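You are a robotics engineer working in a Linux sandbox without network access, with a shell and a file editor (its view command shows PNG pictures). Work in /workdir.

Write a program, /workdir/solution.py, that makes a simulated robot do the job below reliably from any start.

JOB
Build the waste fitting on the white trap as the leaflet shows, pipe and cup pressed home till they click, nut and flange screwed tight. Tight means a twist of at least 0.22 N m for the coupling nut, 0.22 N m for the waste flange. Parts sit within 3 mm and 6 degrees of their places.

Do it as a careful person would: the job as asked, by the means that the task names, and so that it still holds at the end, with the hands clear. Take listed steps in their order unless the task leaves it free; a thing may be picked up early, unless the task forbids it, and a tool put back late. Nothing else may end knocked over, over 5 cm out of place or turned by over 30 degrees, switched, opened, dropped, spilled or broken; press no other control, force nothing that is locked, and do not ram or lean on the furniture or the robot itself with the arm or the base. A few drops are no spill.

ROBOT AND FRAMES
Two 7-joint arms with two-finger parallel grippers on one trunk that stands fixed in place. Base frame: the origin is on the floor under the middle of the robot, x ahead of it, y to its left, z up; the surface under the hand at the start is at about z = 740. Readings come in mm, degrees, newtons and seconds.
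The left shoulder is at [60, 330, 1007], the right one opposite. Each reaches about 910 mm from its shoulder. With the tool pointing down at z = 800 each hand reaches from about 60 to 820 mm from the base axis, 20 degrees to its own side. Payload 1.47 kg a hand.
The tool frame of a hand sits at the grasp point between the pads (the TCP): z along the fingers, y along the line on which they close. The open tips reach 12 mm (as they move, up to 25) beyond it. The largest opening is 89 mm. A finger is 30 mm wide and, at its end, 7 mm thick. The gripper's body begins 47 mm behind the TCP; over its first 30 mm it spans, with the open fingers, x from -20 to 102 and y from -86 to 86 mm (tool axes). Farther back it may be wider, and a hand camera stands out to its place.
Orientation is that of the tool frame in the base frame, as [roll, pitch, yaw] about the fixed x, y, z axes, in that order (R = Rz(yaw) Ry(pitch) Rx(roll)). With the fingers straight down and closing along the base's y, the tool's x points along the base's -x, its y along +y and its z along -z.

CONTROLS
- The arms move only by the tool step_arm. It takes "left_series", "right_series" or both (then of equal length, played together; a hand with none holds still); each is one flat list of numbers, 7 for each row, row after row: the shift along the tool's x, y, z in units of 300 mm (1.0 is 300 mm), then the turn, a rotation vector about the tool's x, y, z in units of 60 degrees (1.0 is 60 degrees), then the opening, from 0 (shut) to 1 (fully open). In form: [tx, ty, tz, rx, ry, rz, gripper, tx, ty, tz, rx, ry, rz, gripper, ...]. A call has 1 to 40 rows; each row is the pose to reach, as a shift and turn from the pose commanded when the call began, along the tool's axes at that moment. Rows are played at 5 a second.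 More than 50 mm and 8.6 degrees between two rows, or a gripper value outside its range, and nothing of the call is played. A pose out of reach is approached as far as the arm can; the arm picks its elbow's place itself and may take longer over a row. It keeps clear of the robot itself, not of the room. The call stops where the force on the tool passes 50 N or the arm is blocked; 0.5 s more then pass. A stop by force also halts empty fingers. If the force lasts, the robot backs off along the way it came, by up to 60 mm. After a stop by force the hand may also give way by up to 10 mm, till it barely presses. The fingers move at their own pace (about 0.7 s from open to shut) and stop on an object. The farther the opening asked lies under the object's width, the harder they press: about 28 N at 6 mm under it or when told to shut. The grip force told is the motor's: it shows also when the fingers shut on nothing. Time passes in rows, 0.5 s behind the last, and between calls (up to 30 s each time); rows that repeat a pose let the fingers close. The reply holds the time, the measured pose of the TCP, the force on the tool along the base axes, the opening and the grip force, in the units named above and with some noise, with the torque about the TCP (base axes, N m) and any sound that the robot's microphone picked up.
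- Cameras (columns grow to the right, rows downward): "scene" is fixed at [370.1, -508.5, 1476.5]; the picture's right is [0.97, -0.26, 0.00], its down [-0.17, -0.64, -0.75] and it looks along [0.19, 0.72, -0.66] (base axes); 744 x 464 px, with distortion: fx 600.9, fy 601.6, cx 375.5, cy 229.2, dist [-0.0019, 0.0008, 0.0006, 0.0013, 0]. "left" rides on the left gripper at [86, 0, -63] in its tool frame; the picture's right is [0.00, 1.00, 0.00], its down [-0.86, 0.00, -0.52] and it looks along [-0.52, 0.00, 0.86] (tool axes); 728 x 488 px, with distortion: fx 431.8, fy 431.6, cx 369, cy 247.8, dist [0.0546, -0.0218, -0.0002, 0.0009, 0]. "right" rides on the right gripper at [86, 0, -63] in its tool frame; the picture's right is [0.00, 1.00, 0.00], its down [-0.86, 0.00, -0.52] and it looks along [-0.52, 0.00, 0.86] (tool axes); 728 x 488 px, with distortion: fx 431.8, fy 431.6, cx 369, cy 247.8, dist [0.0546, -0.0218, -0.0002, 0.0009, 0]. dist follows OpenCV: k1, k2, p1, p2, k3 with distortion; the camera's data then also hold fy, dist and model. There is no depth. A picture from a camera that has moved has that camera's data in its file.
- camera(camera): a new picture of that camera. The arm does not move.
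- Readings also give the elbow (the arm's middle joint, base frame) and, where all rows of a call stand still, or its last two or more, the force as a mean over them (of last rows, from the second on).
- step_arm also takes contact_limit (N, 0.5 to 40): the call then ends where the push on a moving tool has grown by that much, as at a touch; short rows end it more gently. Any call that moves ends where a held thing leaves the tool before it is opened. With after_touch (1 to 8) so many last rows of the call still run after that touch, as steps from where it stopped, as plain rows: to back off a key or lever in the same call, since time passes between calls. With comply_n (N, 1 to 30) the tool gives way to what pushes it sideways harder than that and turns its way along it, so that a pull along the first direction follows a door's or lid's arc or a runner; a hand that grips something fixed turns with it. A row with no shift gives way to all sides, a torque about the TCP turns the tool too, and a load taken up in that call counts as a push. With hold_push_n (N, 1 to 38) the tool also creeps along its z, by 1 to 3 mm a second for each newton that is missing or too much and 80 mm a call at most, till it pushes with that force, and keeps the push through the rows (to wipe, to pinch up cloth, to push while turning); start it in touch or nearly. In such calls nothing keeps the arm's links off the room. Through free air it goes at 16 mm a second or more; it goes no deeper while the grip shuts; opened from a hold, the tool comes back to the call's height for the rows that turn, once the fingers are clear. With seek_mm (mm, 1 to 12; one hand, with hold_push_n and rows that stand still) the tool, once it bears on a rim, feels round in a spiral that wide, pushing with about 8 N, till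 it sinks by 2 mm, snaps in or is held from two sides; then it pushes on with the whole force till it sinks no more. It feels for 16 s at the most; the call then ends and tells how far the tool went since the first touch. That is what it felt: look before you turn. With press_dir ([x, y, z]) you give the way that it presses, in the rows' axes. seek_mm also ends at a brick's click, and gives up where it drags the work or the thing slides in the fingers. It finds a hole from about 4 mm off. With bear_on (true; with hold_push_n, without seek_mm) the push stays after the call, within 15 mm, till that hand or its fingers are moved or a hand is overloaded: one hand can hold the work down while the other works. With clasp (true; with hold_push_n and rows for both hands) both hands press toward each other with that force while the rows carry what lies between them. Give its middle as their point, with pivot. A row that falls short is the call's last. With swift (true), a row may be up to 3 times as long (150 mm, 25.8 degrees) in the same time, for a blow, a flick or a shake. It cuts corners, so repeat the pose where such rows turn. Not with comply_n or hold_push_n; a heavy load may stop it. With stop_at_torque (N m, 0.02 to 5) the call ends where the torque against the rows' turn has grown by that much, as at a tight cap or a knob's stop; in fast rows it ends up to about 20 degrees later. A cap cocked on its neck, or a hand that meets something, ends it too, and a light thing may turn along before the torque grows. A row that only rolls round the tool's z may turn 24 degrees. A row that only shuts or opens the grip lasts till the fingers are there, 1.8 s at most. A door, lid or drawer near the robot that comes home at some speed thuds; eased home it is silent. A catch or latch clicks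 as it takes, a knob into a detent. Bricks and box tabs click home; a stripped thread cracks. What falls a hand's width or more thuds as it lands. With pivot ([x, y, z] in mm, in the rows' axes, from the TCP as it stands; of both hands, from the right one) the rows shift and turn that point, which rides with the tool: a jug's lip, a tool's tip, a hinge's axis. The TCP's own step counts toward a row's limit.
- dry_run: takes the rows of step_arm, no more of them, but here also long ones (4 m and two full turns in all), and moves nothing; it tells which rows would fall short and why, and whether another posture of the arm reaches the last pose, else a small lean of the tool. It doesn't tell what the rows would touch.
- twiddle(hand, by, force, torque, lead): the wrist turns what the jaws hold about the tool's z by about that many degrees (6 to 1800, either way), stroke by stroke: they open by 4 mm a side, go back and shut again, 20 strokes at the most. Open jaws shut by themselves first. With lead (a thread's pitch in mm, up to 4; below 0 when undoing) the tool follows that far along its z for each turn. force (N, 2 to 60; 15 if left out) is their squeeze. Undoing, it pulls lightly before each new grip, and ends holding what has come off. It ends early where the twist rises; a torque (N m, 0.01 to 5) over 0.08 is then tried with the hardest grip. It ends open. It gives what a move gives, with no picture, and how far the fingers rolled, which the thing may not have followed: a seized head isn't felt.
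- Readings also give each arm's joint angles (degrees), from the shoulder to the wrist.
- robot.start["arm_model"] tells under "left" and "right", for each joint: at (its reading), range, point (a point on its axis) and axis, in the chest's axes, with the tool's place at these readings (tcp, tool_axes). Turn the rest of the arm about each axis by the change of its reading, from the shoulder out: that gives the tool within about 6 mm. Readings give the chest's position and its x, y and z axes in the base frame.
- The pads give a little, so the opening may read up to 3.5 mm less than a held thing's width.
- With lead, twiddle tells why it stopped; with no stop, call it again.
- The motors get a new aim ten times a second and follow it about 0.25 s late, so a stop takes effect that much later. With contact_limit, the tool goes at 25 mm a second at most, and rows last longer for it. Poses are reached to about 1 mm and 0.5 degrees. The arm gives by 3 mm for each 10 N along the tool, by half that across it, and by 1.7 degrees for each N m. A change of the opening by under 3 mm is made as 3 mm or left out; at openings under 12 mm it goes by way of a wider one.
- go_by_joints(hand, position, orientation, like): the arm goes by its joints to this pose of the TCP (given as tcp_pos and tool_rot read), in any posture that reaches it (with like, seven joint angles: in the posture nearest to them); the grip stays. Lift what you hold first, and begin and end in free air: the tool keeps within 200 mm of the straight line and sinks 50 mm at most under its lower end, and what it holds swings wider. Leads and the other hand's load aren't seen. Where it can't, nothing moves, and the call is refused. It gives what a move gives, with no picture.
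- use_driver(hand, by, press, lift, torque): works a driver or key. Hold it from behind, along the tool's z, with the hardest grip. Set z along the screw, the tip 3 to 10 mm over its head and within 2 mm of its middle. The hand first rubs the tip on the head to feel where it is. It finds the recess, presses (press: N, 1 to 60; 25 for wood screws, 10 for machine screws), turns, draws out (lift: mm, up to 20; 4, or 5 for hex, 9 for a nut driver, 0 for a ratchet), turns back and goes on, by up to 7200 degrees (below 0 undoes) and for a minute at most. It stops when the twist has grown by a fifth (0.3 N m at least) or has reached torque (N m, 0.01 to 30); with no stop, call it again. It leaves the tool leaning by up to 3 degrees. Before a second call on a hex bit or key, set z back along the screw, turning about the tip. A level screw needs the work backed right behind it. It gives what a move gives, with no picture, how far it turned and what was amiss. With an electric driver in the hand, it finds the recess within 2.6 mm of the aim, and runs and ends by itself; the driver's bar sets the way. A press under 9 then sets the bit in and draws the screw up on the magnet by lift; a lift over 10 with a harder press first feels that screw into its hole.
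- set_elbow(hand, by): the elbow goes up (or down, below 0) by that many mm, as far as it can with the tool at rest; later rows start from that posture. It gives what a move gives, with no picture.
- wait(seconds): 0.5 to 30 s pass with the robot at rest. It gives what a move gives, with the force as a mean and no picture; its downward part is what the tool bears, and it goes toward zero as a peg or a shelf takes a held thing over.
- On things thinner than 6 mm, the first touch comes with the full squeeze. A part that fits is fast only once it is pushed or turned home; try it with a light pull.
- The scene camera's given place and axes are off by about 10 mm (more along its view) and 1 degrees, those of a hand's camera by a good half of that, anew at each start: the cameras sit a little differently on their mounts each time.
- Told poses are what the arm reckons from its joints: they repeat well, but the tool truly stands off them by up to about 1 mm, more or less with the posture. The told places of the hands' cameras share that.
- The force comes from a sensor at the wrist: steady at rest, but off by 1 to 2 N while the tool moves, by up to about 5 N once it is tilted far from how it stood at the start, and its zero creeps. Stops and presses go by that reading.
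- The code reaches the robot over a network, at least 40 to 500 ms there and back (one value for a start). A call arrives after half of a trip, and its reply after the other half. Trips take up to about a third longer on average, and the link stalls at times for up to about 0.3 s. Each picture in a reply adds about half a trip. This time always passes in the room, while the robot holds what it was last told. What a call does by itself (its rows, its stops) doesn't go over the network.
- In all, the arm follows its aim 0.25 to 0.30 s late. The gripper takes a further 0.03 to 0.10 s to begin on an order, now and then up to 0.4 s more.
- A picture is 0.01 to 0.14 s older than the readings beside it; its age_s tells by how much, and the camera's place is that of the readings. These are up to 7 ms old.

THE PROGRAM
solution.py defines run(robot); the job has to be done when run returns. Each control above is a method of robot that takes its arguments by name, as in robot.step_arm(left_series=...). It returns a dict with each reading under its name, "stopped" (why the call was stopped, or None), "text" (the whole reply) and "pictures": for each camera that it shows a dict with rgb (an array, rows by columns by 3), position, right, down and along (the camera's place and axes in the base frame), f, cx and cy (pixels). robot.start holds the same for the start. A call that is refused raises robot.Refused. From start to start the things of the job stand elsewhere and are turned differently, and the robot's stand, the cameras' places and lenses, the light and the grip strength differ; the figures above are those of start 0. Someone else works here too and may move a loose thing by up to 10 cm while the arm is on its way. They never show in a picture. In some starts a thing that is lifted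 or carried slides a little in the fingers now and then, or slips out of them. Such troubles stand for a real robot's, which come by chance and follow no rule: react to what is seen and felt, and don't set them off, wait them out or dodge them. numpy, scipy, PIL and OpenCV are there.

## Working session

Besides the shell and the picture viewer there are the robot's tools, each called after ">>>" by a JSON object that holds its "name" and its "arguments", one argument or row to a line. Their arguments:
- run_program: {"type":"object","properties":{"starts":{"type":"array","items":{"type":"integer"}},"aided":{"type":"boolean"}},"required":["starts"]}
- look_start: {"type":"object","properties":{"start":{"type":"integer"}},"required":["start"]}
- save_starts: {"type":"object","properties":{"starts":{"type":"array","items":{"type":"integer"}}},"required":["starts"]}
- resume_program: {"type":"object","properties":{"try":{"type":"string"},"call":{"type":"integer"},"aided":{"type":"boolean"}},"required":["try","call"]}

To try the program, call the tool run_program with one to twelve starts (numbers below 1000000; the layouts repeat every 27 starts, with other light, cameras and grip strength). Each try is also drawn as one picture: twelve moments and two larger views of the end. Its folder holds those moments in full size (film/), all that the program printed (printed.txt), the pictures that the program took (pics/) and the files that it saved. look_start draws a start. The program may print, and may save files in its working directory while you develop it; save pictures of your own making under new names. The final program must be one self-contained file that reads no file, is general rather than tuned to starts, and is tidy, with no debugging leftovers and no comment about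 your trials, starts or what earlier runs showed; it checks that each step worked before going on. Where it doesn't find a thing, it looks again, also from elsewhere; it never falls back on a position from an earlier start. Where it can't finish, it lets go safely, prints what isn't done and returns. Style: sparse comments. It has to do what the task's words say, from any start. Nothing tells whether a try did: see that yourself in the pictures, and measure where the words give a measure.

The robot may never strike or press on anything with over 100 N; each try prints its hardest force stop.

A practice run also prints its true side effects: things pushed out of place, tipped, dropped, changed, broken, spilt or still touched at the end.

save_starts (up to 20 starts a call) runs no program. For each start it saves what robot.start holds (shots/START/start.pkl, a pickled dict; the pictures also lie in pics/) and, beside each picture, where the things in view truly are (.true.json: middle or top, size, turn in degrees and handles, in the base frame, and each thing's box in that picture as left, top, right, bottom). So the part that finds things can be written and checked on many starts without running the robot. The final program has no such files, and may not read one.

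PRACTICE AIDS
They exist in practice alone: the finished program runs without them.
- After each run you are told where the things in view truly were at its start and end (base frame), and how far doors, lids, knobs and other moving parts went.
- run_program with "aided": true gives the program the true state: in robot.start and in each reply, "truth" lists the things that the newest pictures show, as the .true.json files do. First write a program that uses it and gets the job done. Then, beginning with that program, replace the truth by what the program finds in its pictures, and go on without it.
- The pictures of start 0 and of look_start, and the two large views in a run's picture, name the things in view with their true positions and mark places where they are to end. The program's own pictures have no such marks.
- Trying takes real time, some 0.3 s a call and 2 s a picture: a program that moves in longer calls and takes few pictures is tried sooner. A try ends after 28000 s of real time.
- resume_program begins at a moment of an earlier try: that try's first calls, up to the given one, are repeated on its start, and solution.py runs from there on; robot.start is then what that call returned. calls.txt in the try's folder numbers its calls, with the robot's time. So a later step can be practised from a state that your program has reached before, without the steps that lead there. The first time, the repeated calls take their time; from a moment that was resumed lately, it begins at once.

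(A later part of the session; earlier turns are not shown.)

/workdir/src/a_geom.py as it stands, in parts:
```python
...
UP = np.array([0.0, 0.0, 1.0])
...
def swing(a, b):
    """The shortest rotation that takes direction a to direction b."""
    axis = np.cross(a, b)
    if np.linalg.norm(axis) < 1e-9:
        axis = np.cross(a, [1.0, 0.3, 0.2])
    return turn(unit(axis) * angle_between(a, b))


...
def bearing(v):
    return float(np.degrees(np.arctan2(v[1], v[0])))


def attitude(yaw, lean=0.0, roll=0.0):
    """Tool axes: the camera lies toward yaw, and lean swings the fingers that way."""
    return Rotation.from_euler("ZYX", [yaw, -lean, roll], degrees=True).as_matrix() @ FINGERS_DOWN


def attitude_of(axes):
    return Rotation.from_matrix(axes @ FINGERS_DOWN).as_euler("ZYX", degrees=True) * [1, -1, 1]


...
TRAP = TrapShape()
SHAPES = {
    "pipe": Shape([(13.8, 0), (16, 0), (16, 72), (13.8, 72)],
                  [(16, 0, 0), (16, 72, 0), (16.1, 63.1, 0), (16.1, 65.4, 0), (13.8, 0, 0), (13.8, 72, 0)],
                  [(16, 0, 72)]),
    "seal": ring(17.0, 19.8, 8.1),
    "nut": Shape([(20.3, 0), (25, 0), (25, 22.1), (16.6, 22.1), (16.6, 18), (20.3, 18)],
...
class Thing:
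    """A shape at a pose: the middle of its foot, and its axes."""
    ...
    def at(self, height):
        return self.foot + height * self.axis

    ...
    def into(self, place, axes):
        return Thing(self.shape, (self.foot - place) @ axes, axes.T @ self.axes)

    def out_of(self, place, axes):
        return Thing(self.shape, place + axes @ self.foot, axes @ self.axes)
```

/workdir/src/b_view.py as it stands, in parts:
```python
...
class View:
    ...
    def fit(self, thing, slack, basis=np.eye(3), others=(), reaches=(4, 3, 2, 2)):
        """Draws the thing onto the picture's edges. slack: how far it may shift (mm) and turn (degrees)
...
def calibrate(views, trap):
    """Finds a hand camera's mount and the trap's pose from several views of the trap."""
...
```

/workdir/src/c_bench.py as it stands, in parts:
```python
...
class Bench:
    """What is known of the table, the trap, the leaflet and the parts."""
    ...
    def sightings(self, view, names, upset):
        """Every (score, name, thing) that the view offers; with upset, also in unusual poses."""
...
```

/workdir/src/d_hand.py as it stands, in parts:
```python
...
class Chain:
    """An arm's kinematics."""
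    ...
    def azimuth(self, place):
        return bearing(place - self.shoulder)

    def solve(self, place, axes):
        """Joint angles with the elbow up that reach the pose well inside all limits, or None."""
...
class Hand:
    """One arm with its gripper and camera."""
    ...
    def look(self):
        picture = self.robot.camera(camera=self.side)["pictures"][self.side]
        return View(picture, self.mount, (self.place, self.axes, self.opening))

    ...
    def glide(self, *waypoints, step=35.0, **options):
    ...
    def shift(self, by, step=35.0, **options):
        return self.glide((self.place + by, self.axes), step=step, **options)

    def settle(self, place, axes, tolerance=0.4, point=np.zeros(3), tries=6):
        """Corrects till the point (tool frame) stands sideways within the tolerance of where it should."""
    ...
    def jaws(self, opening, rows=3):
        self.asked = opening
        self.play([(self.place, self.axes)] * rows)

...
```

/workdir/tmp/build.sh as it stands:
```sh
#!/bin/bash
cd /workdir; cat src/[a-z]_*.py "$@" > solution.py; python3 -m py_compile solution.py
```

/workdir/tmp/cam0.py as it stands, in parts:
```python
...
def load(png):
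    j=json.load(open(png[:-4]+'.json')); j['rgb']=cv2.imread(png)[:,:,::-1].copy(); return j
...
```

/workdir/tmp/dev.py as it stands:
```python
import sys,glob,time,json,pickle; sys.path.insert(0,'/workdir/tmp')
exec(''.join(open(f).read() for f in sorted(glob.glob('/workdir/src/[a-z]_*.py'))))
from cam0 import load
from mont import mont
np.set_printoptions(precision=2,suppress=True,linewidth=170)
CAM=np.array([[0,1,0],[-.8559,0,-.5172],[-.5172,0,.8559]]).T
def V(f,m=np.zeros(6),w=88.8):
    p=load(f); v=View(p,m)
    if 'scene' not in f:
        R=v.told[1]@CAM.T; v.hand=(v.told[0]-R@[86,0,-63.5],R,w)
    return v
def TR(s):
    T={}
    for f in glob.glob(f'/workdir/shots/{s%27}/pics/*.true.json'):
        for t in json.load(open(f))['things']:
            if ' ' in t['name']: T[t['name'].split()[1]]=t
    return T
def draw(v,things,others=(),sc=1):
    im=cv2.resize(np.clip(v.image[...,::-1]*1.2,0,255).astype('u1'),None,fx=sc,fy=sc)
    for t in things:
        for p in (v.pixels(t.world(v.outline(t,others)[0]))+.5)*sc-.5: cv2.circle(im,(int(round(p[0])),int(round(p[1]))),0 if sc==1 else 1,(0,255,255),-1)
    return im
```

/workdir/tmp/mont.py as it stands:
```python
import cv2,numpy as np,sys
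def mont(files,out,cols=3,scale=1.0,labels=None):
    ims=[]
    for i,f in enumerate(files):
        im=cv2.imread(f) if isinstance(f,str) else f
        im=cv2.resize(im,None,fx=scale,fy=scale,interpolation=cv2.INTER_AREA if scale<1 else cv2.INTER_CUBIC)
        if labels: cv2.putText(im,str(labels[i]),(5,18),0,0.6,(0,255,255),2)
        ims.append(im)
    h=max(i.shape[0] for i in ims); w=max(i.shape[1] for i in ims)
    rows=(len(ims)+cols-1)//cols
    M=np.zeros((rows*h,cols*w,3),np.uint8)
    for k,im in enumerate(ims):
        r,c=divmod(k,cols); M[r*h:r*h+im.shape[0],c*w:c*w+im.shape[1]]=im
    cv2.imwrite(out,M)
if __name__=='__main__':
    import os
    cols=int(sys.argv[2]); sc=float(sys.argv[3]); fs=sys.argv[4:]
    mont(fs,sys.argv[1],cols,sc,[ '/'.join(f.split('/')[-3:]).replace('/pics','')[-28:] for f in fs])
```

```bash
cd /workdir && cat > tmp/t6.py <<'E'
from dev import *
for s in range(27):
    T=TR(s); print(s,' '.join('%s(%d,%d)'%(n[:2],*T[n]['centre'][:2]) for n in SHAPES if n in T))
print(json.dumps(TR(8))[:1500])
E
python3 tmp/t6.py; cat runs/008_start8/printed.txt | cut -c1-420 | tail -32; ls runs
```

```text
0 pi(612,256) se(405,234) nu(715,392) cu(523,-57) ga(699,-19) fl(496,97) pl(619,-109)
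1 pi(711,269) se(470,196) nu(573,-83) cu(482,90) ga(766,97) fl(642,-266) pl(656,-135)
2 pi(661,204) se(701,50) nu(580,91) cu(424,-49) ga(708,-374) fl(468,-154) pl(492,-305)
3 pi(740,253) se(567,204) nu(482,2) cu(703,-38) ga(456,156) fl(676,-137) pl(471,-227)
4 pi(589,125) se(575,217) nu(716,96) cu(611,-172) ga(514,-177) fl(705,-384) pl(716,-178)
5 pi(539,245) se(529,21) nu(747,205) cu(666,229) ga(589,-108) fl(499,105) pl(693,-213)
6 pi(713,179) se(716,-51) nu(604,192) cu(443,58) ga(575,-80) fl(583,-224) pl(451,-112)
7 pi(526,138) se(538,-33) nu(499,380) cu(529,-239) ga(443,113) fl(680,-66) pl(552,-147)
8 pi(668,343) se(680,-43) nu(572,280) cu(368,38) ga(401,-64) fl(795,-257) pl(478,103)
9 pi(720,298) se(565,356) nu(688,451) cu(728,-8) ga(700,-106) fl(609,-40) pl(490,125)
10 pi(541,328) se(613,443) nu(688,320) cu(519,218) ga(623,-76) fl(663,-201) pl(725,-64)
11 pi(469,24) se(523,154) nu(560,249) cu(664,74) ga(475,-94) fl(706,-259) pl(624,-327)
12 pi(538,141) se(685,281) nu(754,262) cu(555,251) ga(561,-95) fl(443,-75) pl(643,-42)
13 pi(757,410) se(455,342) nu(677,300) cu(563,245) ga(519,-9) fl(672,-42) pl(577,-182)
14 pi(416,197) se(496,194) nu(482,81) cu(638,-98) ga(693,47) fl(587,-215) pl(751,-102)
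15 pi(747,221) se(552,-9) nu(550,-82) cu(684,138) ga(634,-167) fl(439,-32) pl(673,-285)
16 pi(359,85) se(547,158) nu(557,263) cu(593,-173) ga(449,133) fl(499,-25) pl(644,-276)
17 pi(476,227) se(485,70) nu(526,-122) cu(669,214) ga(391,-205) fl(624,-138) pl(761,-301)
18 pi(604,167) se(598,297) nu(490,-35) cu(444,99) ga(660,-409) fl(709,-200) pl(597,-229)
19 pi(519,152) se(699,278) nu(695,168) cu(552,-354) ga(647,-377) fl(409,-101) pl(720,-181)
20 pi(470,90) se(589,211) nu(604,343) cu(660,135) ga(640,-144) fl(697,-243) pl(508,-13)
21 pi(478,4) se(697,284) nu(655,182) cu(620,-345) ga(384,-55) fl(683,-92) pl(622,-216)
22 pi(626,370) se(521,217) nu(632,256) cu(683,-66) ga(561,-128) fl(442,4) pl(325,-78)
23 pi(701,157) se(670,300) nu(495,-62) cu(647,-93) ga(484,88) fl(660,-277) pl(562,-224)
24 pi(593,195) se(675,182) nu(477,74) cu(694,-154) ga(701,-331) fl(477,-249) pl(576,-122)
25 pi(507,57) se(496,209) nu(767,51) cu(686,309) ga(644,-143) fl(611,-242) pl(726,-129)
26 pi(727,100) se(801,234) nu(463,-12) cu(531,-310) ga(640,189) fl(672,-196) pl(722,-92)
{"seal": {"name": "pipe seal", "centre": [680.0, -43.0, 744.0], "size": [39.0, 39.0, 8.0], "yaw": -177.0, "tilt": 0, "foot_top_z": [740.0, 748.0], "box": [-9, 230, -3, 253]}, "gasket": {"name": "waste gasket", "centre": [401.0, -64.0, 744.0], "size": [55.0, 55.0, 9.0], "yaw": 22.0, "tilt": 0, "foot_top_z": [740.0, 749.0]}, "plug": {"name": "basin plug", "centre": [478.0, 103.0, 755.0], "size": [40.0, 40.0, 31.0], "yaw": 108.0, "tilt": 0, "foot_top_z": [740.0, 771.0], "box": [7, -5, 65, 8]}, "pipe": {"name": "tail pipe", "centre": [668.0, 343.0, 756.0], "size": [31.0, 31.0, 72.0], "yaw": 76.0, "tilt": 90, "foot_top_z": [740.0, 771.0], "box": [358, 197, 448, 266]}, "nut": {"name": "coupling nut", "centre": [572.0, 280.0, 751.0], "size":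 [49.0, 49.0, 22.0], "yaw": 167.0, "tilt": 0, "foot_top_z": [740.0, 762.0], "box": [289, 83, 357, 157]}, "cup": {"name": "waste cup", "centre": [368.0, 38.0, 762.0], "size": [54.0, 54.0, 45.0], "yaw": -33.0, "tilt": 0, "foot_top_z": [740.0, 785.0]}, "flange": {"name": "waste flange", "centre": [795.0, -257.0, 754.0], "size": [58.0, 58.0, 28.0], "yaw": -97.0, "tilt": 0, "foot_top_z": [740.0, 768.0]}}
repose 3.5 [ 480.3 -330.1 1000.4] [ 0. -0. -0.] w 88.8 gf 0.1 F [0.2 0.  0.1] M [0.0, 0.02, 0.0] [  1.7 -10.5  -1.5 122.7  -0.3  67.8   0.2] []
repose 7.0 [ 480.   399.8 1000.2] [ 0.2  0.1 -0.1] w 88.8 gf 0.1 F [-0.2  0.   0.3] M [0.0, -0.02, 0.0] [ -8.4  -9.6  -1.1 121.8   0.   67.7  -9.2] []
calib right [3.119549900855483, -1.985805245347244, 5.619422423446637, -0.0499736621090282, 0.0849554211755829, -0.28603257459818987] [599.456734627891, 50.34963258165651, 739.9398102886935] 0.3036404771017014
calib left [2.935046660569733, 3.753897397338113, 4.814432445432198, -0.05331320059130941, -0.046216301309232176, 0.01954283273685466] [600.0049858789149, 50.2390904139332, 740.3094079094986] 0.3592216663610455
{'name': 'tail pipe', 'centre': [668.0, 343.0, 756.0], 'size': [31.0, 31.0, 72.0], 'yaw': 76.0, 'tilt': 90, 'foot_top_z': [740.0, 771.0]}
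hover 43.5 [611.8 356.9 806.4] [-13.7  45.   -0. ] w 59.9 gf 0.0 F [-0.2  0.3  0.3] M [-0.03, 0.01, -0.03] [-51.6  35.3  46.  140.6   2.7 -26.7 -37. ] ["left joints allow a turn about the tool's z of: [270.0, -320.0]"]
[674.97 347.7  755.99] [-0.97  0.25 -0.  ] 0.055019434525604316 0.15237037199839643
down 47.2 [653.6 353.  772. ] [-14.5  45.1  -0.1] w 45.9 gf 0.4 F [-0.6 -0.2  2.2] M [-0.07, -0.03, -0.04] [-43.1  44.3  39.5 130.2   3.  -26.1 -39.7] ["left joints allow a turn about the tool's z of: [290.0, -320.0]"]
settled 48.0 [652.8 353.7 770.6] [-14.5  45.   -0.1] w 45.9 gf 0.1 F [-0.1  0.3  0.2] M [-0.03, 0.0, -0.03] [-43.   44.3  39.3 130.2   3.1 -26.2 -39.8] ["left joints allow a turn about the tool's z of: [280.0, -320.0]"]
shut 49.7 [653.2 354.1 771.2] [-14.6  45.1   0.1] w 33.5 gf 27.8 F [-0.3  0.2  2.9] M [0.0, -0.03, 0.0] [-43.   44.4  39.3 130.2   3.  -26.4 -39.8] ["left joints allow a turn about the tool's z of: [280.0, -320.0]"]
lifted 51.3 [652.8 354.4 890.7] [-14.5  45.   -0.1] w 33.2 gf 28.0 F [ 0.1  0.3 -0.1] M [-0.04, 0.01, -0.03] [-56.1  25.2  53.2 133.5   3.2 -10.8 -31.2] ["left joints allow a turn about the tool's z of: [320.0, -360.0]"]
[30.65  0.75 52.3 ] [-0.71  0.   -0.71] [29.54  0.38 53.01] [-0.68  0.   -0.74] 0.13177786693711063
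over 56.4 [606.5  61.8 951.7] [ 59.9 -42.5   0.1] w 33.2 gf 27.8 F [ 0.1 -0.1 -0.3] M [0.0, 0.01, -0.02] [ 5.9 38.4  8.4 72.6 35.2 85.  64.8] ["left joints allow a turn about the tool's z of: [280.0, -110.0]"]
over 57.5 [609.4  63.  912.2] [ 59.2 -42.7  -1.4] w 32.7 gf 28.1 F [ 0.   1.1 12.7] M [-0.19, -0.03, -0.05] [ 7.2 40.   6.3 76.2 37.2 80.5 60.3] ["left joints allow a turn about the tool's z of: [280.0, -120.0]"]
[30.46 -0.03 52.69] [-0.68  0.01 -0.73] 0.20818530632337712
settled 62.8 [606.   62.3 895.5] [ 60.2 -43.5   0.6] w 31.6 gf 27.9 F [ 4.2 -2.9 -1.7] M [-0.17, -0.33, 0.09] [ 7.2 41.7  6.4 76.1 37.2 80.7 60.2] ["left joints allow a turn about the tool's z of: [280.0, -120.0]"]
[-1.55  0.05  3.5 ]
in 64.5 [606.1  62.2 893.1] [ 60.3 -43.6   0.9] w 31.6 gf 27.6 F [ 2.9 -2.1  0.8] M [-0.12, -0.19, 0.06] [ 7.2 42.1  6.4 75.8 37.1 80.7 60.2] ["left joints allow a turn about the tool's z of: [280.0, -120.0]"]
[-1.72 -0.01  1.13]
in 65.9 [606.1  62.3 889.4] [ 60.3 -43.6   0.9] w 31.6 gf 27.6 F [ 3.1 -1.7  1.4] M [-0.13, -0.15, 0.04] [ 7.2 42.4  6.4 75.9 37.1 80.4 59.9] ["left joints allow a turn about the tool's z of: [280.0, -120.0]"]
[-1.72  0.09 -2.57]
in 67.4 [606.3  62.5 885.7] [ 60.3 -43.6   0.9] w 31.6 gf 27.5 F [ 3.3 -2.1  1.5] M [-0.07, -0.17, 0.05] [ 7.2 42.7  6.4 76.1 37.2 80.1 59.7] ["left joints allow a turn about the tool's z of: [280.0, -120.0]"]
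[-1.52  0.29 -6.27]
in 68.9 [606.3  62.7 881.2] [ 60.2 -43.6   0.6] w 31.6 gf 27.7 F [ 4.2 -2.7  2.1] M [-0.11, -0.23, 0.11] [ 7.2 42.8  6.4 76.6 37.3 79.4 59.2] ["left joints allow a turn about the tool's z of: [280.0, -120.0]"]
[ -1.3    0.36 -10.77]
in 70.4 [606.3  62.5 877.5] [ 60.2 -43.6   0.6] w 31.6 gf 27.0 F [ 4.4 -2.5  1.8] M [-0.2, -0.21, 0.13] [ 7.2 43.1  6.4 76.7 37.3 79.1 58.9] ["left joints allow a turn about the tool's z of: [280.0, -120.0]"]
[ -1.3    0.16 -14.47]
in 71.9 [606.4  62.8 875.1] [ 60.2 -43.7   0.6] w 31.6 gf 28.2 F [ 3.8 -2.3  4.4] M [-0.16, -0.19, 0.13] [ 7.2 43.3  6.5 76.8 37.4 78.9 58.7] ["left joints allow a turn about the tool's z of: [280.0, -120.0]"]
[ -1.26   0.37 -16.85]
in 73.6 [606.5  62.6 875.2] [ 60.4 -43.6   0.9] w 31.6 gf 27.9 F [ 1.6 -1.9  0.4] M [-0.1, -0.14, 0.08] [ 7.2 43.4  6.5 76.5 37.2 79.1 59. ] ["left joints allow a turn about the tool's z of: [280.0, -120.0]", "stopped in row 4 (left hand): the force on the tool changed by as much as was asked; the commanded pose now lies on the row's line, as far along as the tool got"]
[ -1.3    0.38 -16.77]
{'name': 'tail pipe', 'centre': [599.0, 50.0, 842.0], 'size': [31.0, 31.0, 72.0], 'yaw': 83.0, 'tilt': 178, 'foot_top_z': [806.0, 879.0]}
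002_start1
004_start8
005_start8
006_start8
007_start8
008_start8
009_start27
009_start28
009_start29
009_start30
009_start31
009_start32
009_start33
009_start34
009_start35
009_start36
009_start37
009_start38
```

```bash
cd /workdir && cat runs/008_start8/calls.txt | cut -c1-110 | head -30; cat > tmp/x_common.py <<'E'

import pickle
np.set_printoptions(precision=2, suppress=True, linewidth=170)
def say(h, tag):
    extra = [l for l in h.reply['text'].split('\n') if not l.startswith(('left_', 'right_', 'chest', 'clock', 'left joints', 'right joints'))]
    print(tag, h.reply['clock'], h.place, attitude_of(h.axes).round(1), 'w', h.opening, 'gf', h.reply[h.side + '_grip_force'], 'F', h.force, 'M', h.reply[h.side + '_moment'], extra)
def truth(robot, name, cam='scene'):
    T = {t['name'].split()[1]: t for t in robot.camera(camera=cam)['truth'] if ' ' in t['name']}
    t = T.get(name)
    return t and (name, t['centre'], t['foot_top_z'], 'yaw', t['yaw'], 'tilt', t['tilt'])
def calib(h, guess):
    az = h.chain.azimuth(guess.foot); views = []
    for yaw, lean, z in ((-110, 0, 160), (0, 25, 190), (110, 0, 160)):
        R = attitude(az + yaw, lean)
        h.glide((guess.foot + UP * 60 - (z - 60) * R[:, 2], R)); views.append(h.look())
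    h.mount, h.trap = calibrate(views, guess); print('calib', h.side, h.mount.tolist(), h.trap.foot.tolist(), bearing(h.trap.axes[:, 0]))
def setup8(robot):
    if 'arm_model' not in robot.start:
        print('no arm model in resumed start')
        robot.start['arm_model'] = pickle.load(open('/workdir/shots/8/start.pkl', 'rb'))['arm_model']
    L, R = Hand(robot, 'left'), Hand(robot, 'right')
    L.mount = np.array([2.935, 3.754, 4.814, -0.053, -0.046, 0.02]); L.trap = Thing(TRAP, [600.0, 50.24, 740.3])
    R.mount = np.array([3.12, -1.986, 5.62, -0.05, 0.085, -0.286]); R.trap = Thing(TRAP, [599.46, 50.35, 739.94])
    for h in (L, R): h.asked = h.opening if h.reply[h.side + '_grip_force'] < 3 else 0
    b = Bench(); b.trap = L.trap
    return L, R, b
def spot(h, b, name, near, yaw=0, lean=0):
    A = attitude(yaw, lean)
    h.glide((np.array([near[0], near[1], 750.]) - 110 * A[:, 2], A))
    v = h.look()
    s, _, t = max(b.sightings(v, [name], False), key=lambda e: e[0])
    print('spot', name, round(s, 2), t.middle, t.axis)
    return t
E
cat > tmp/x3.py <<'E'
def run(robot):
    L, R, b = setup8(robot)
    pipe = spot(L, b, 'pipe', (668, 320))
    grasp = np.array([-5.8, 0, 15.4])
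    A = attitude(bearing(-pipe.axis), 45); L.asked = 46
    goal = pipe.at(52) - A @ grasp
    L.glide((goal + 60 * UP, A)); L.glide((goal + 15 * UP, A)); say(L, 'hover')
    v = L.look(); pipe, s2 = v.fit(pipe, [3, 3, .3, .1, .1, 3]); print(pipe.middle, pipe.axis, s2)
    A = attitude(bearing(-pipe.axis), 45); goal = pipe.at(52) - A @ grasp
    L.glide((goal, A), step=5, contact_limit=8); say(L, 'down')
    L.settle(goal, A); say(L, 'settled')
    L.jaws(0); say(L, 'shut')
    held = pipe.into(L.place, L.axes)
    L.shift(160 * UP); say(L, 'lifted')
    v = L.look(); p, s = v.fit(held.out_of(L.place, L.axes), [3, 1, 3, 1, 5, 1], L.axes); h2 = p.into(L.place, L.axes); print(held.foot, held.axis, h2.foot, h2.axis, s)
    B = attitude(60, -45); B = swing(B @ h2.axis, UP) @ B
    mouth = L.trap.at(TRAP.MOUTH)
    L.glide((mouth + 60 * UP - B @ h2.foot, B)); say(L, 'over')
    L.glide((mouth + 12 * UP - B @ h2.foot, B)); say(L, 'over')
    v = L.look(); p, s = v.fit(h2.out_of(L.place, L.axes), [3, 1, 3, 1, 5, 1], L.axes); h2 = p.into(L.place, L.axes); print(h2.foot, h2.axis, s)
    B = swing(L.axes @ h2.axis, UP) @ L.axes
    L.settle(mouth + 4 * UP - B @ h2.foot, B, point=h2.foot); say(L, 'settled'); print(h2.out_of(L.place, L.axes).foot - mouth)
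    L.shift(-45 * UP, step=3, contact_limit=4); say(L, 'in'); print(h2.out_of(L.place, L.axes).foot - mouth)
    print(truth(robot, 'pipe'))
    for i in range(10):
        L.shift(-2 * UP, step=1); say(L, 'press'); print(h2.out_of(L.place, L.axes).foot - mouth, truth(robot, 'pipe'))
        if L.force[2] > 38: break
    L.look()
E
tmp/build.sh tmp/x_common.py tmp/x3.py
```

```text
1 3.5 s go_by_joints
2 7.0 s go_by_joints
3 10.3 s step_arm
4 10.4 s camera
5 14.7 s step_arm
6 14.9 s camera
7 19.1 s step_arm
8 19.3 s camera
9 23.9 s step_arm
10 28.2 s step_arm
11 28.4 s camera
12 32.5 s step_arm
13 32.7 s camera
14 37.0 s step_arm
15 37.1 s camera
16 40.2 s step_arm
17 40.4 s camera
18 43.5 s step_arm
19 43.6 s camera
20 45.5 s step_arm
21 47.2 s step_arm
22 48.0 s step_arm
23 49.7 s step_arm
24 51.3 s step_arm
25 51.5 s camera
26 56.4 s step_arm
27 57.5 s step_arm
28 57.6 s camera
29 58.6 s step_arm
30 59.4 s step_arm
```

>>> {"name": "resume_program", "arguments": {
  "try": "runs/008_start8",
  "call": 15,
  "aided": true
}}

```text
start 8: the program ran to its end; ended at 81 s after 42 calls; force stops 0; side effects: none; picture: runs/010_start8/film.png
truly, at the start (base frame, mm): pipe seal middle [680.0, -43.0, 744.0], turned -177.0 degrees; waste gasket middle [401.0, -64.0, 744.0], turned 22.0 degrees; basin plug middle [478.0, 103.0, 755.0], turned 108.0 degrees; tail pipe middle [668.0, 343.0, 756.0], turned 76.0 degrees; coupling nut middle [572.0, 280.0, 751.0], turned 167.0 degrees; waste cup middle [368.0, 38.0, 762.0], turned -33.0 degrees; waste flange middle [795.0, -257.0, 754.0], turned -97.0 degrees; leaflet middle [887.0, 98.0, 873.0], turned -93.0 degrees
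truly, at the end (base frame, mm): waste gasket middle [401.0, -64.0, 744.0], turned 22.0 degrees; basin plug middle [478.0, 103.0, 755.0], turned 108.0 degrees; tail pipe middle [663.0, 342.0, 756.0], turned -151.0 degrees; coupling nut middle [572.0, 280.0, 751.0], turned 167.0 degrees; waste cup middle [368.0, 38.0, 762.0], turned -33.0 degrees; waste flange middle [795.0, -257.0, 754.0], turned -97.0 degrees; leaflet middle [887.0, 98.0, 873.0], turned -93.0 degrees
-0.1 -0.1  0.5] M [0.03, -0.04, 0.0] []
[10.67  1.47 71.42] [-0.7   0.03 -0.71] 0.1968043561908929
settled 63.7 [618.6  88.7 893.7] [ 58.2 -44.9  -2.6] w 0.0 gf 22.7 F [-0.2  0.1  0.2] M [-0.01, -0.02, 0.02] []
[ 0.07 -0.36  2.88]
in 67.3 [618.5  89.1 849.4] [ 58.2 -44.8  -2.6] w 0.0 gf 22.7 F [0.  0.1 0.4] M [0.02, -0.01, 0.01] []
[  0.02   0.13 -41.49]
('pipe', [663.0, 342.0, 756.0], [738.0, 774.0], 'yaw', -151.0, 'tilt', 90)
press 68.6 [618.7  89.2 846.9] [ 58.2 -44.8  -2.6] w 0.0 gf 22.4 F [-0.1 -0.4  0.5] M [0.08, -0.03, -0.02] []
[  0.22   0.23 -43.99] ('pipe', [663.0, 342.0, 756.0], [738.0, 774.0], 'yaw', -151.0, 'tilt', 90)
press 70.0 [618.8  89.4 845.1] [ 58.2 -44.8  -2.6] w 0.0 gf 22.7 F [-0.3  0.   0.4] M [0.03, -0.04, 0.02] []
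[  0.32   0.43 -45.79] ('pipe', [663.0, 342.0, 756.0], [738.0, 774.0], 'yaw', -151.0, 'tilt', 90)
press 71.2 [618.9  89.5 843.2] [ 58.2 -44.8  -2.6] w 0.0 gf 23.1 F [ 0.1 -0.2  0.2] M [0.02, 0.0, -0.02] []
[  0.42   0.53 -47.69] ('pipe', [663.0, 342.0, 756.0], [738.0, 774.0], 'yaw', -151.0, 'tilt', 90)
press 72.5 [618.7  89.9 842.6] [ 58.2 -44.8  -2.7] w 0.0 gf 22.7 F [0.7 0.3 1.9] M [-0.04, -0.01, 0.03] []
[  0.33   0.87 -48.29] ('pipe', [663.0, 342.0, 756.0], [738.0, 774.0], 'yaw', -151.0, 'tilt', 90)
press 73.8 [618.7  90.  842.3] [ 58.  -45.   -2.9] w 0.0 gf 22.8 F [-0.7  2.3  5.4] M [-0.11, 0.04, -0.03] []
[  0.31   0.74 -48.42] ('pipe', [663.0, 342.0, 756.0], [738.0, 774.0], 'yaw', -151.0, 'tilt', 90)
press 75.0 [619.3  90.6 841.7] [ 57.9 -45.   -3. ] w 0.0 gf 22.6 F [-0.7  2.4  6.7] M [-0.1, 0.04, -0.04] []
[  0.95   1.31 -49.02] ('pipe', [663.0, 342.0, 756.0], [738.0, 774.0], 'yaw', -151.0, 'tilt', 90)
press 76.2 [620.   90.9 840.7] [ 57.8 -45.   -3.2] w 0.0 gf 22.9 F [0.1 2.6 8.3] M [-0.15, 0.04, -0.04] []
[  1.8    1.52 -50.  ] ('pipe', [663.0, 342.0, 756.0], [738.0, 774.0], 'yaw', -151.0, 'tilt', 90)
press 77.5 [620.1  91.1 840.4] [ 57.6 -45.1  -3.4] w 0.0 gf 22.9 F [-0.8  3.5 10.9] M [-0.23, 0.09, -0.05] []
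[  1.92   1.58 -50.22] ('pipe', [663.0, 342.0, 756.0], [738.0, 774.0], 'yaw', -151.0, 'tilt', 90)
press 78.8 [620.3  91.2 840.2] [ 57.4 -45.3  -3.5] w 0.0 gf 23.1 F [-2.5  4.4 14.5] M [-0.3, 0.13, -0.1] []
[  1.99   1.51 -50.26] ('pipe', [663.0, 342.0, 756.0], [738.0, 774.0], 'yaw', -151.0, 'tilt', 90)
press 80.0 [620.3  91.2 839.9] [ 57.2 -45.4  -3.7] w 0.0 gf 22.0 F [-3.7  5.1 17.5] M [-0.37, 0.17, -0.14] []
[  2.01   1.37 -50.47] ('pipe', [663.0, 342.0, 756.0], [738.0, 774.0], 'yaw', -151.0, 'tilt', 90)
```

```bash
cd /workdir && head -12 runs/010_start8/printed.txt | cut -c1-300; ls runs/010_start8/pics | grep png; python3 tmp/mont.py tmp/m.png 2 0.8 $(ls runs/010_start8/pics/*left.png | tail -5 | head -4)
```

```text
spot pipe 0.8 [667.65 343.44 755.85] [ 0.53 -0.85 -0.  ]
hover 46.6 [678.  324.2 827.1] [118.3  43.5   0.1] w 45.9 gf 0.1 F [-0.4 -0.1  0.5] M [-0.04, -0.06, -0.03] ['left hand out of reach, approached as far as the arm can: row 1 (row 1: the arm is stretched; short by 18.0 mm and 2.0 degrees)']
[668.03 343.09 755.9 ] [ 0.53 -0.85 -0.  ] 0.8485453819015655
down 48.4 [676.7 323.8 813.2] [119.3  43.9  -0.5] w 45.9 gf 0.1 F [ 0.  -0.2  0.6] M [-0.04, -0.03, 0.0] ['left hand out of reach, approached as far as the arm can: row 4 (row 4: the arm is stretched; short by 5.0 mm and 1.0 degrees)']
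settled 54.0 [673.2 324.8 791.7] [120.3  44.   -0.3] w 45.9 gf 0.1 F [-0.6 -0.2  0.5] M [-0.03, -0.09, -0.07] ['left hand out of reach, approached as far as the arm can: row 1 (row 1: the arm is stretched; short by 22.0 mm and 2.0 degrees)']
shut 55.4 [674.7 323.9 798.8] [120.7  43.9  -0.9] w 0.0 gf 22.4 F [-0.4 -0.7 10.2] M [-0.03, -0.04, -0.02] []
lifted 56.6 [672.9 324.5 845.6] [120.3  43.8  -0.5] w 0.0 gf 22.6 F [ 0.  -0.1  0.8] M [-0.07, -0.04, -0.01] ['left hand out of reach, approached as far as the arm can: row 2 (row 2: the arm is stretched; short by 11.0 mm and 0.0 degrees)', 'stopped in row 3 (left hand): the held thing left the tool
[10.57  2.25 69.67] [-0.72  0.03 -0.69] [ 9.85  1.75 70.66] [-0.71  0.03 -0.7 ] 0.1295715992414821
over 61.5 [618.5  90.4 949.8] [ 58.1 -45.   -2.8] w 0.0 gf 23.2 F [-0.1  0.   0.2] M [0.01, -0.02, 0.01] []
over 62.6 [618.5  88.7 901.4] [ 58.1 -45.7  -2.7] w 0.0 gf 22.8 F [-0.1 -0.1  0.5] M [0.03, -0.04, 0.0] []
[10.67  1.47 71.42] [-0.7   0.03 -0.71] 0.1968043561908929
settled 63.7 [618.6  88.7 893.7] [ 58.2 -44.9  -2.6] w 0.0 gf 22.7 F [-0.2  0.1  0.2] M [-0.01, -0.02, 0.02] []
020_left.png
023_left.png
027_left.png
039_left.png
043_left.png
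046_scene.png
048_scene.png
050_scene.png
052_scene.png
054_scene.png
056_scene.png
058_scene.png
060_scene.png
062_scene.png
064_scene.png
066_scene.png
067_left.png
```

View /workdir/tmp/m.png

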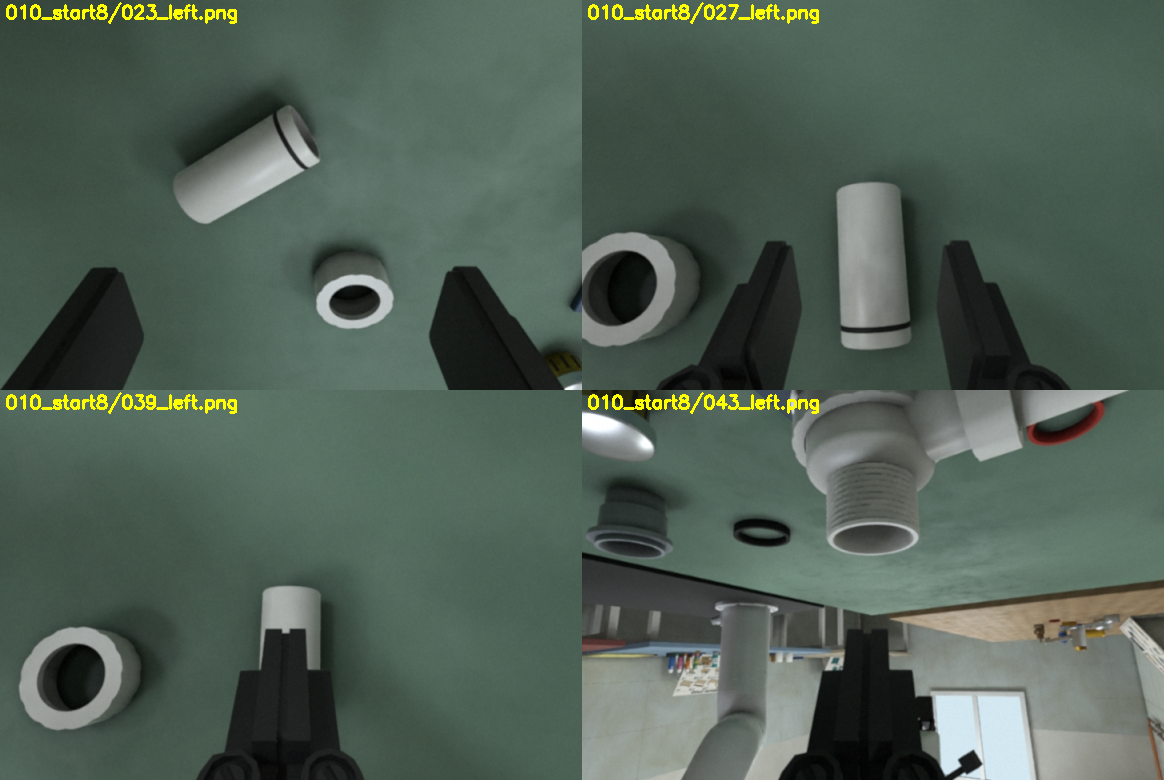

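```bash
cd /workdir && cat > tmp/t7.py <<'E'
from dev import *
st=pickle.load(open('shots/8/start.pkl','rb'))
c=Chain(st,'left'); print(c.limits.tolist(), c.shoulder)
for z in (766,850,900,950,1000):
    row=[]
    for yaw,lean in ((0,0),(0,10),(0,20),(0,30),(0,45),(180,45),(90,45),(180,-45),(120,-45),(90,-45)):
        ok=[r for r in range(200,950,10) if c.solve(np.array([60+r,330,z*1.]),attitude(yaw,lean)) is not None]
        row.append('%d/%d:%s-%s'%(yaw,lean,ok[0] if ok else 0,ok[-1] if ok else 0))
    print(z,' '.join(row))
E
python3 tmp/t7.py
cat > tmp/x3.py <<'E'
def run(robot):
    L, R, b = setup8(robot)
    pipe = spot(L, b, 'pipe', (668, 320))
    A = attitude(bearing(-pipe.axis)); L.asked = 46
    goal = pipe.middle + 12 * UP
    L.glide((goal + 50 * UP, A), (goal, A)); L.jaws(0); say(L, 'shut')
    A = attitude(0); L.glide((goal + 50 * UP, L.axes), (np.array([600, 400, goal[2] + 50]), A), (np.array([600, 400, goal[2] + 6]), A))
    L.shift(-10 * UP, step=2, contact_limit=3); say(L, 'laid'); L.jaws(50); L.shift(100 * UP)
    pipe = spot(L, b, 'pipe', (600, 400))
    grasp = np.array([-5.8, 0, 15.4])
    A = attitude(bearing(-pipe.axis), 45); L.asked = 46
    goal = pipe.at(52) - A @ grasp
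    L.glide((goal + 60 * UP, A)); L.glide((goal + 15 * UP, A)); say(L, 'hover')
    v = L.look(); pipe, s2 = v.fit(pipe, [3, 3, .3, .1, .1, 3]); print(pipe.middle, pipe.axis, s2)
    A = attitude(bearing(-pipe.axis), 45); goal = pipe.at(52) - A @ grasp
    L.glide((goal, A), step=5, contact_limit=8); say(L, 'down')
    L.settle(goal, A); say(L, 'settled')
    L.jaws(0); say(L, 'shut')
    held = pipe.into(L.place, L.axes)
    L.shift(160 * UP); say(L, 'lifted')
    v = L.look(); p, s = v.fit(held.out_of(L.place, L.axes), [3, 1, 3, 1, 5, 1], L.axes); h2 = p.into(L.place, L.axes); print(held.foot, held.axis, h2.foot, h2.axis, s)
    B = attitude(60, -45); B = swing(B @ h2.axis, UP) @ B
    mouth = L.trap.at(TRAP.MOUTH)
    L.glide((mouth + 60 * UP - B @ h2.foot, B)); say(L, 'over')
    L.glide((mouth + 12 * UP - B @ h2.foot, B)); say(L, 'over')
    v = L.look(); p, s = v.fit(h2.out_of(L.place, L.axes), [3, 1, 3, 1, 5, 1], L.axes); h2 = p.into(L.place, L.axes); print(h2.foot, h2.axis, s)
    B = swing(L.axes @ h2.axis, UP) @ L.axes
    L.settle(mouth + 4 * UP - B @ h2.foot, B, point=h2.foot); say(L, 'settled'); print(h2.out_of(L.place, L.axes).foot - mouth)
    L.shift(-45 * UP, step=3, contact_limit=4); say(L, 'in'); print(h2.out_of(L.place, L.axes).foot - mouth)
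    print(truth(robot, 'pipe'))
    L.jaws(50); L.shift(-70 * L.axes[:, 2] + 30 * UP); print(truth(robot, 'pipe'))
    A = attitude(-30); L.asked = 22
    L.glide((L.place + 40 * UP, L.axes), (mouth + 120 * UP, A)); L.look()
    L.settle(mouth + 80 * UP, A)
    L.shift(-30 * UP, step=2, contact_limit=3); say(L, 'touch')
    for i in range(10):
        L.shift(-2 * UP, step=1); say(L, 'press'); print(truth(robot, 'pipe'))
        if L.force[2] > 38: break
    L.look()
E
tmp/build.sh tmp/x_common.py tmp/x3.py
```

```text
[[-175.0, 175.0], [-116.0, 118.0], [-175.0, 175.0], [-3.0, 181.0], [-175.0, 175.0], [-95.0, 178.0], [-175.0, 175.0]] [  59.97  330.19 1007.  ]
766 0/0:280-720 0/10:320-760 0/20:350-800 0/30:380-830 0/45:390-860 180/45:0-0 90/45:220-690 180/-45:580-840 120/-45:260-780 90/-45:200-690
850 0/0:250-710 0/10:300-760 0/20:350-800 0/30:390-830 0/45:430-870 180/45:0-0 90/45:200-690 180/-45:590-820 120/-45:280-790 90/-45:200-690
900 0/0:220-700 0/10:270-750 0/20:330-790 0/30:380-830 0/45:430-870 180/45:0-0 90/45:200-690 180/-45:580-800 120/-45:270-780 90/-45:200-690
950 0/0:200-690 0/10:210-740 0/20:290-780 0/30:350-820 0/45:420-870 180/45:0-0 90/45:200-680 180/-45:410-760 120/-45:230-780 90/-45:200-680
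1000 0/0:200-670 0/10:200-720 0/20:200-770 0/30:290-810 0/45:390-860 180/45:0-0 90/45:200-670 180/-45:390-470 120/-45:200-770 90/-45:200-670
```

>>> {"name": "resume_program", "arguments": {
  "try": "runs/008_start8",
  "call": 15,
  "aided": true
}}

```text
start 8: the program crashed; ended at 83 s after 31 calls; force stops 0; side effects: none; picture: runs/011_start8/film.png
truly, at the start (base frame, mm): pipe seal middle [680.0, -43.0, 744.0], turned -177.0 degrees; waste gasket middle [401.0, -64.0, 744.0], turned 22.0 degrees; basin plug middle [478.0, 103.0, 755.0], turned 108.0 degrees; tail pipe middle [668.0, 343.0, 756.0], turned 76.0 degrees; coupling nut middle [572.0, 280.0, 751.0], turned 167.0 degrees; waste cup middle [368.0, 38.0, 762.0], turned -33.0 degrees; waste flange middle [795.0, -257.0, 754.0], turned -97.0 degrees; leaflet middle [887.0, 98.0, 873.0], turned -93.0 degrees
truly, at the end (base frame, mm): waste gasket middle [401.0, -64.0, 744.0], turned 22.0 degrees; basin plug middle [478.0, 103.0, 755.0], turned 108.0 degrees; tail pipe middle [600.0, 50.0, 843.0], turned 58.0 degrees; coupling nut middle [572.0, 280.0, 751.0], turned 167.0 degrees; waste cup middle [368.0, 38.0, 762.0], turned -33.0 degrees; waste flange middle [795.0, -257.0, 754.0], turned -97.0 degrees; leaflet middle [887.0, 98.0, 873.0], turned -93.0 degrees
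, -0.07] []
[599.93 400.55 756.05] [-1.   -0.01 -0.  ] 0.7996691193689327
down 62.2 [577.8 401.1 770.2] [ 0.6 44.9  0.1] w 46.4 gf 0.1 F [-0.2  0.3  0.4] M [-0.04, 0.01, -0.02] []
settled 63.9 [577.3 400.1 771.4] [ 0.6 44.9  0.1] w 46.4 gf 0.0 F [-0.2  0.3  0. ] M [-0.04, -0.03, -0.03] []
shut 65.3 [577.4 400.2 771.4] [ 0.6 44.9  0.1] w 31.3 gf 27.9 F [-0.1  0.4  0. ] M [-0.05, -0.02, -0.04] []
lifted 67.3 [577.2 400.1 930.8] [ 0.7 44.8  0.1] w 31.3 gf 27.9 F [-0.2  0.1 -0.2] M [0.0, -0.02, -0.01] []
[30.69 -0.02 52.12] [-0.71 -0.   -0.7 ] [31.09 -0.46 52.33] [-0.71 -0.01 -0.71] 0.7847246036117819
over 72.2 [608.5  63.1 952.5] [ 60.4 -45.1   0.5] w 31.3 gf 27.7 F [0.2 0.3 0.6] M [0.04, 0.01, 0.0] []
over 73.3 [607.6  62.8 903.7] [ 60.4 -45.1   0.6] w 31.3 gf 28.2 F [-0.2  0.4  0.5] M [0.01, -0.06, 0.04] []
[30.03 -0.09 53.21] [-0.69 -0.01 -0.72] 0.7242596998595215
settled 74.4 [608.2  62.5 896.4] [ 60.6 -43.5   0.8] w 31.3 gf 27.3 F [-0.3  0.1 -0.2] M [-0.02, -0.04, 0.02] []
[ 0.19 -0.26  4.33]
in 77.4 [607.7  61.9 867.3] [ 60.5 -43.6   0.8] w 31.3 gf 27.5 F [-0.5 -0.1  0.7] M [-0.02, 0.04, -0.01] ["stopped in row 12 (left hand): the force on the tool changed by as much as was asked; the commanded pose now lies on the row's line, as far along as the tool got"]
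[ -0.38  -0.93 -24.74]
('pipe', [600.0, 49.0, 844.0], [807.0, 880.0], 'yaw', 60.0, 'tilt', 2)
('pipe', [600.0, 50.0, 843.0], [807.0, 879.0], 'yaw', 58.0, 'tilt', 0)
Traceback (most recent call last):
  File "solution.py", line 754, in run
    L.settle(mouth + 80 * UP, A)
    ~~~~~~~~^^^^^^^^^^^^^^^^^^^^
  File "solution.py", line 673, in settle
    self.play([(place, axes) if askew else (self.place - 0.8 * error, self.axes)])
    ~~~~~~~~~^^^^^^^^^^^^^^^^^^^^^^^^^^^^^^^^^^^^^^^^^^^^^^^^^^^^^^^^^^^^^^^^^^^^^
  File "solution.py", line 634, in play
    return bool(self.note(self.robot.step_arm(**{self.side + "_series": series}, **options))["stopped"])
                          ~~~~~~~~~~~~~~~~~~~^^^^^^^^^^^^^^^^^^^^^^^^^^^^^^^^^^^^^^^^^^^^^^
Refused: row 1 steps farther than a row can; nothing moved
```

```bash
cd /workdir && tail -8 runs/011_start8/calls.txt; python3 tmp/mont.py tmp/m.png 3 0.7 $(ls runs/011_start8/pics/*.png | tail -5); cat $(ls runs/011_start8/pics/*left.json | tail -1) | cut -c1-600
```

```text
38 74.4 s step_arm
39 77.4 s step_arm
40 77.6 s camera
41 79.1 s step_arm
42 80.4 s step_arm
43 80.5 s camera
44 82.7 s step_arm
45 82.8 s camera
{"position": [705.8, 159.4, 984.5], "right": [0.6317, -0.7752, -0.0083], "down": [-0.3271, -0.2763, 0.9037], "along": [-0.7028, -0.5681, -0.4282], "f": 431.8, "cx": 369.0, "cy": 247.8, "fy": 431.6, "dist": [0.0546, -0.0218, -0.0002, 0.0009, 0], "model": "radial", "age_s": 0.024}
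```

View /workdir/tmp/m.png

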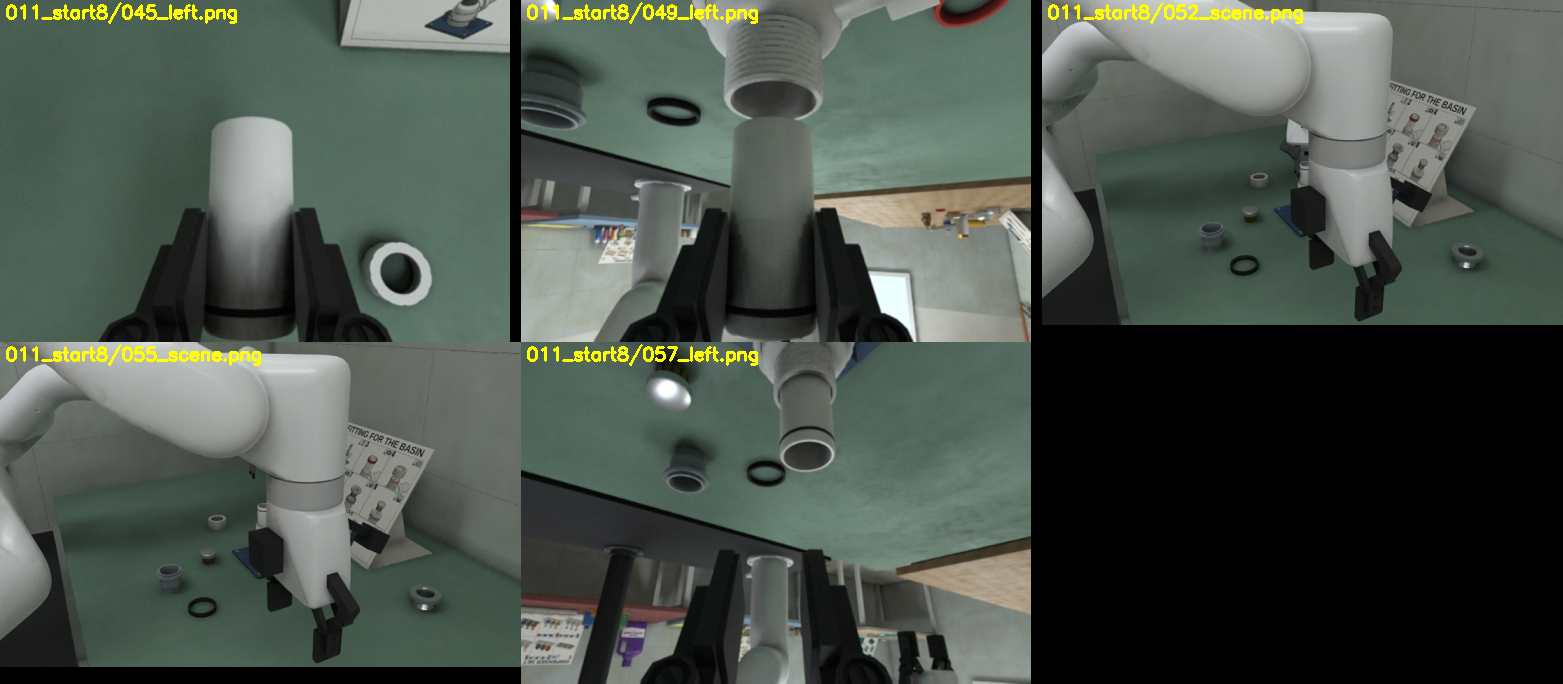

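```bash
cd /workdir && cat >> tmp/x_common.py <<'E'
_note = Hand.note
def _loud(self, reply):
    _note(self, reply)
    extra = [l for l in reply['text'].split('\n') if not l.startswith(('left_', 'right_', 'chest', 'clock', 'left joints', 'right joints'))]
    if extra and reply['clock'] > 0: print('  >>', reply['clock'], [e.replace("; the commanded pose now lies on the row's line, as far along as the tool got", '')[:260] for e in extra])
    return reply
Hand.note = _loud
def say(h, tag):
    print(tag, h.reply['clock'], h.place, attitude_of(h.axes).round(0), 'w', h.opening, 'gf', h.reply[h.side + '_grip_force'], 'F', h.force, 'M', h.reply[h.side + '_moment'])
E
cat > tmp/x3.py <<'E'
def run(robot):
    L, R, b = setup8(robot); mouth = L.trap.at(TRAP.MOUTH)
    R.glide((np.array([250, -550, 950.]), attitude(-60)))
    A = attitude(-30)
    L.glide((L.place + 40 * UP, L.axes), (mouth + 120 * UP, A)); say(L, 'over'); print(L.joints); L.jaws(22); L.look()
    L.glide((mouth + 80 * UP, A)); L.settle(mouth + 80 * UP, A)
    L.shift(-30 * UP, step=2, contact_limit=3); say(L, 'touch')
    for i in range(10):
        L.shift(-2 * UP, step=1); say(L, 'press'); print(truth(robot, 'pipe'))
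        if L.force[2] > 38: break
    L.look()
E
tmp/build.sh tmp/x_common.py tmp/x3.py
```

```text
(no output)
```

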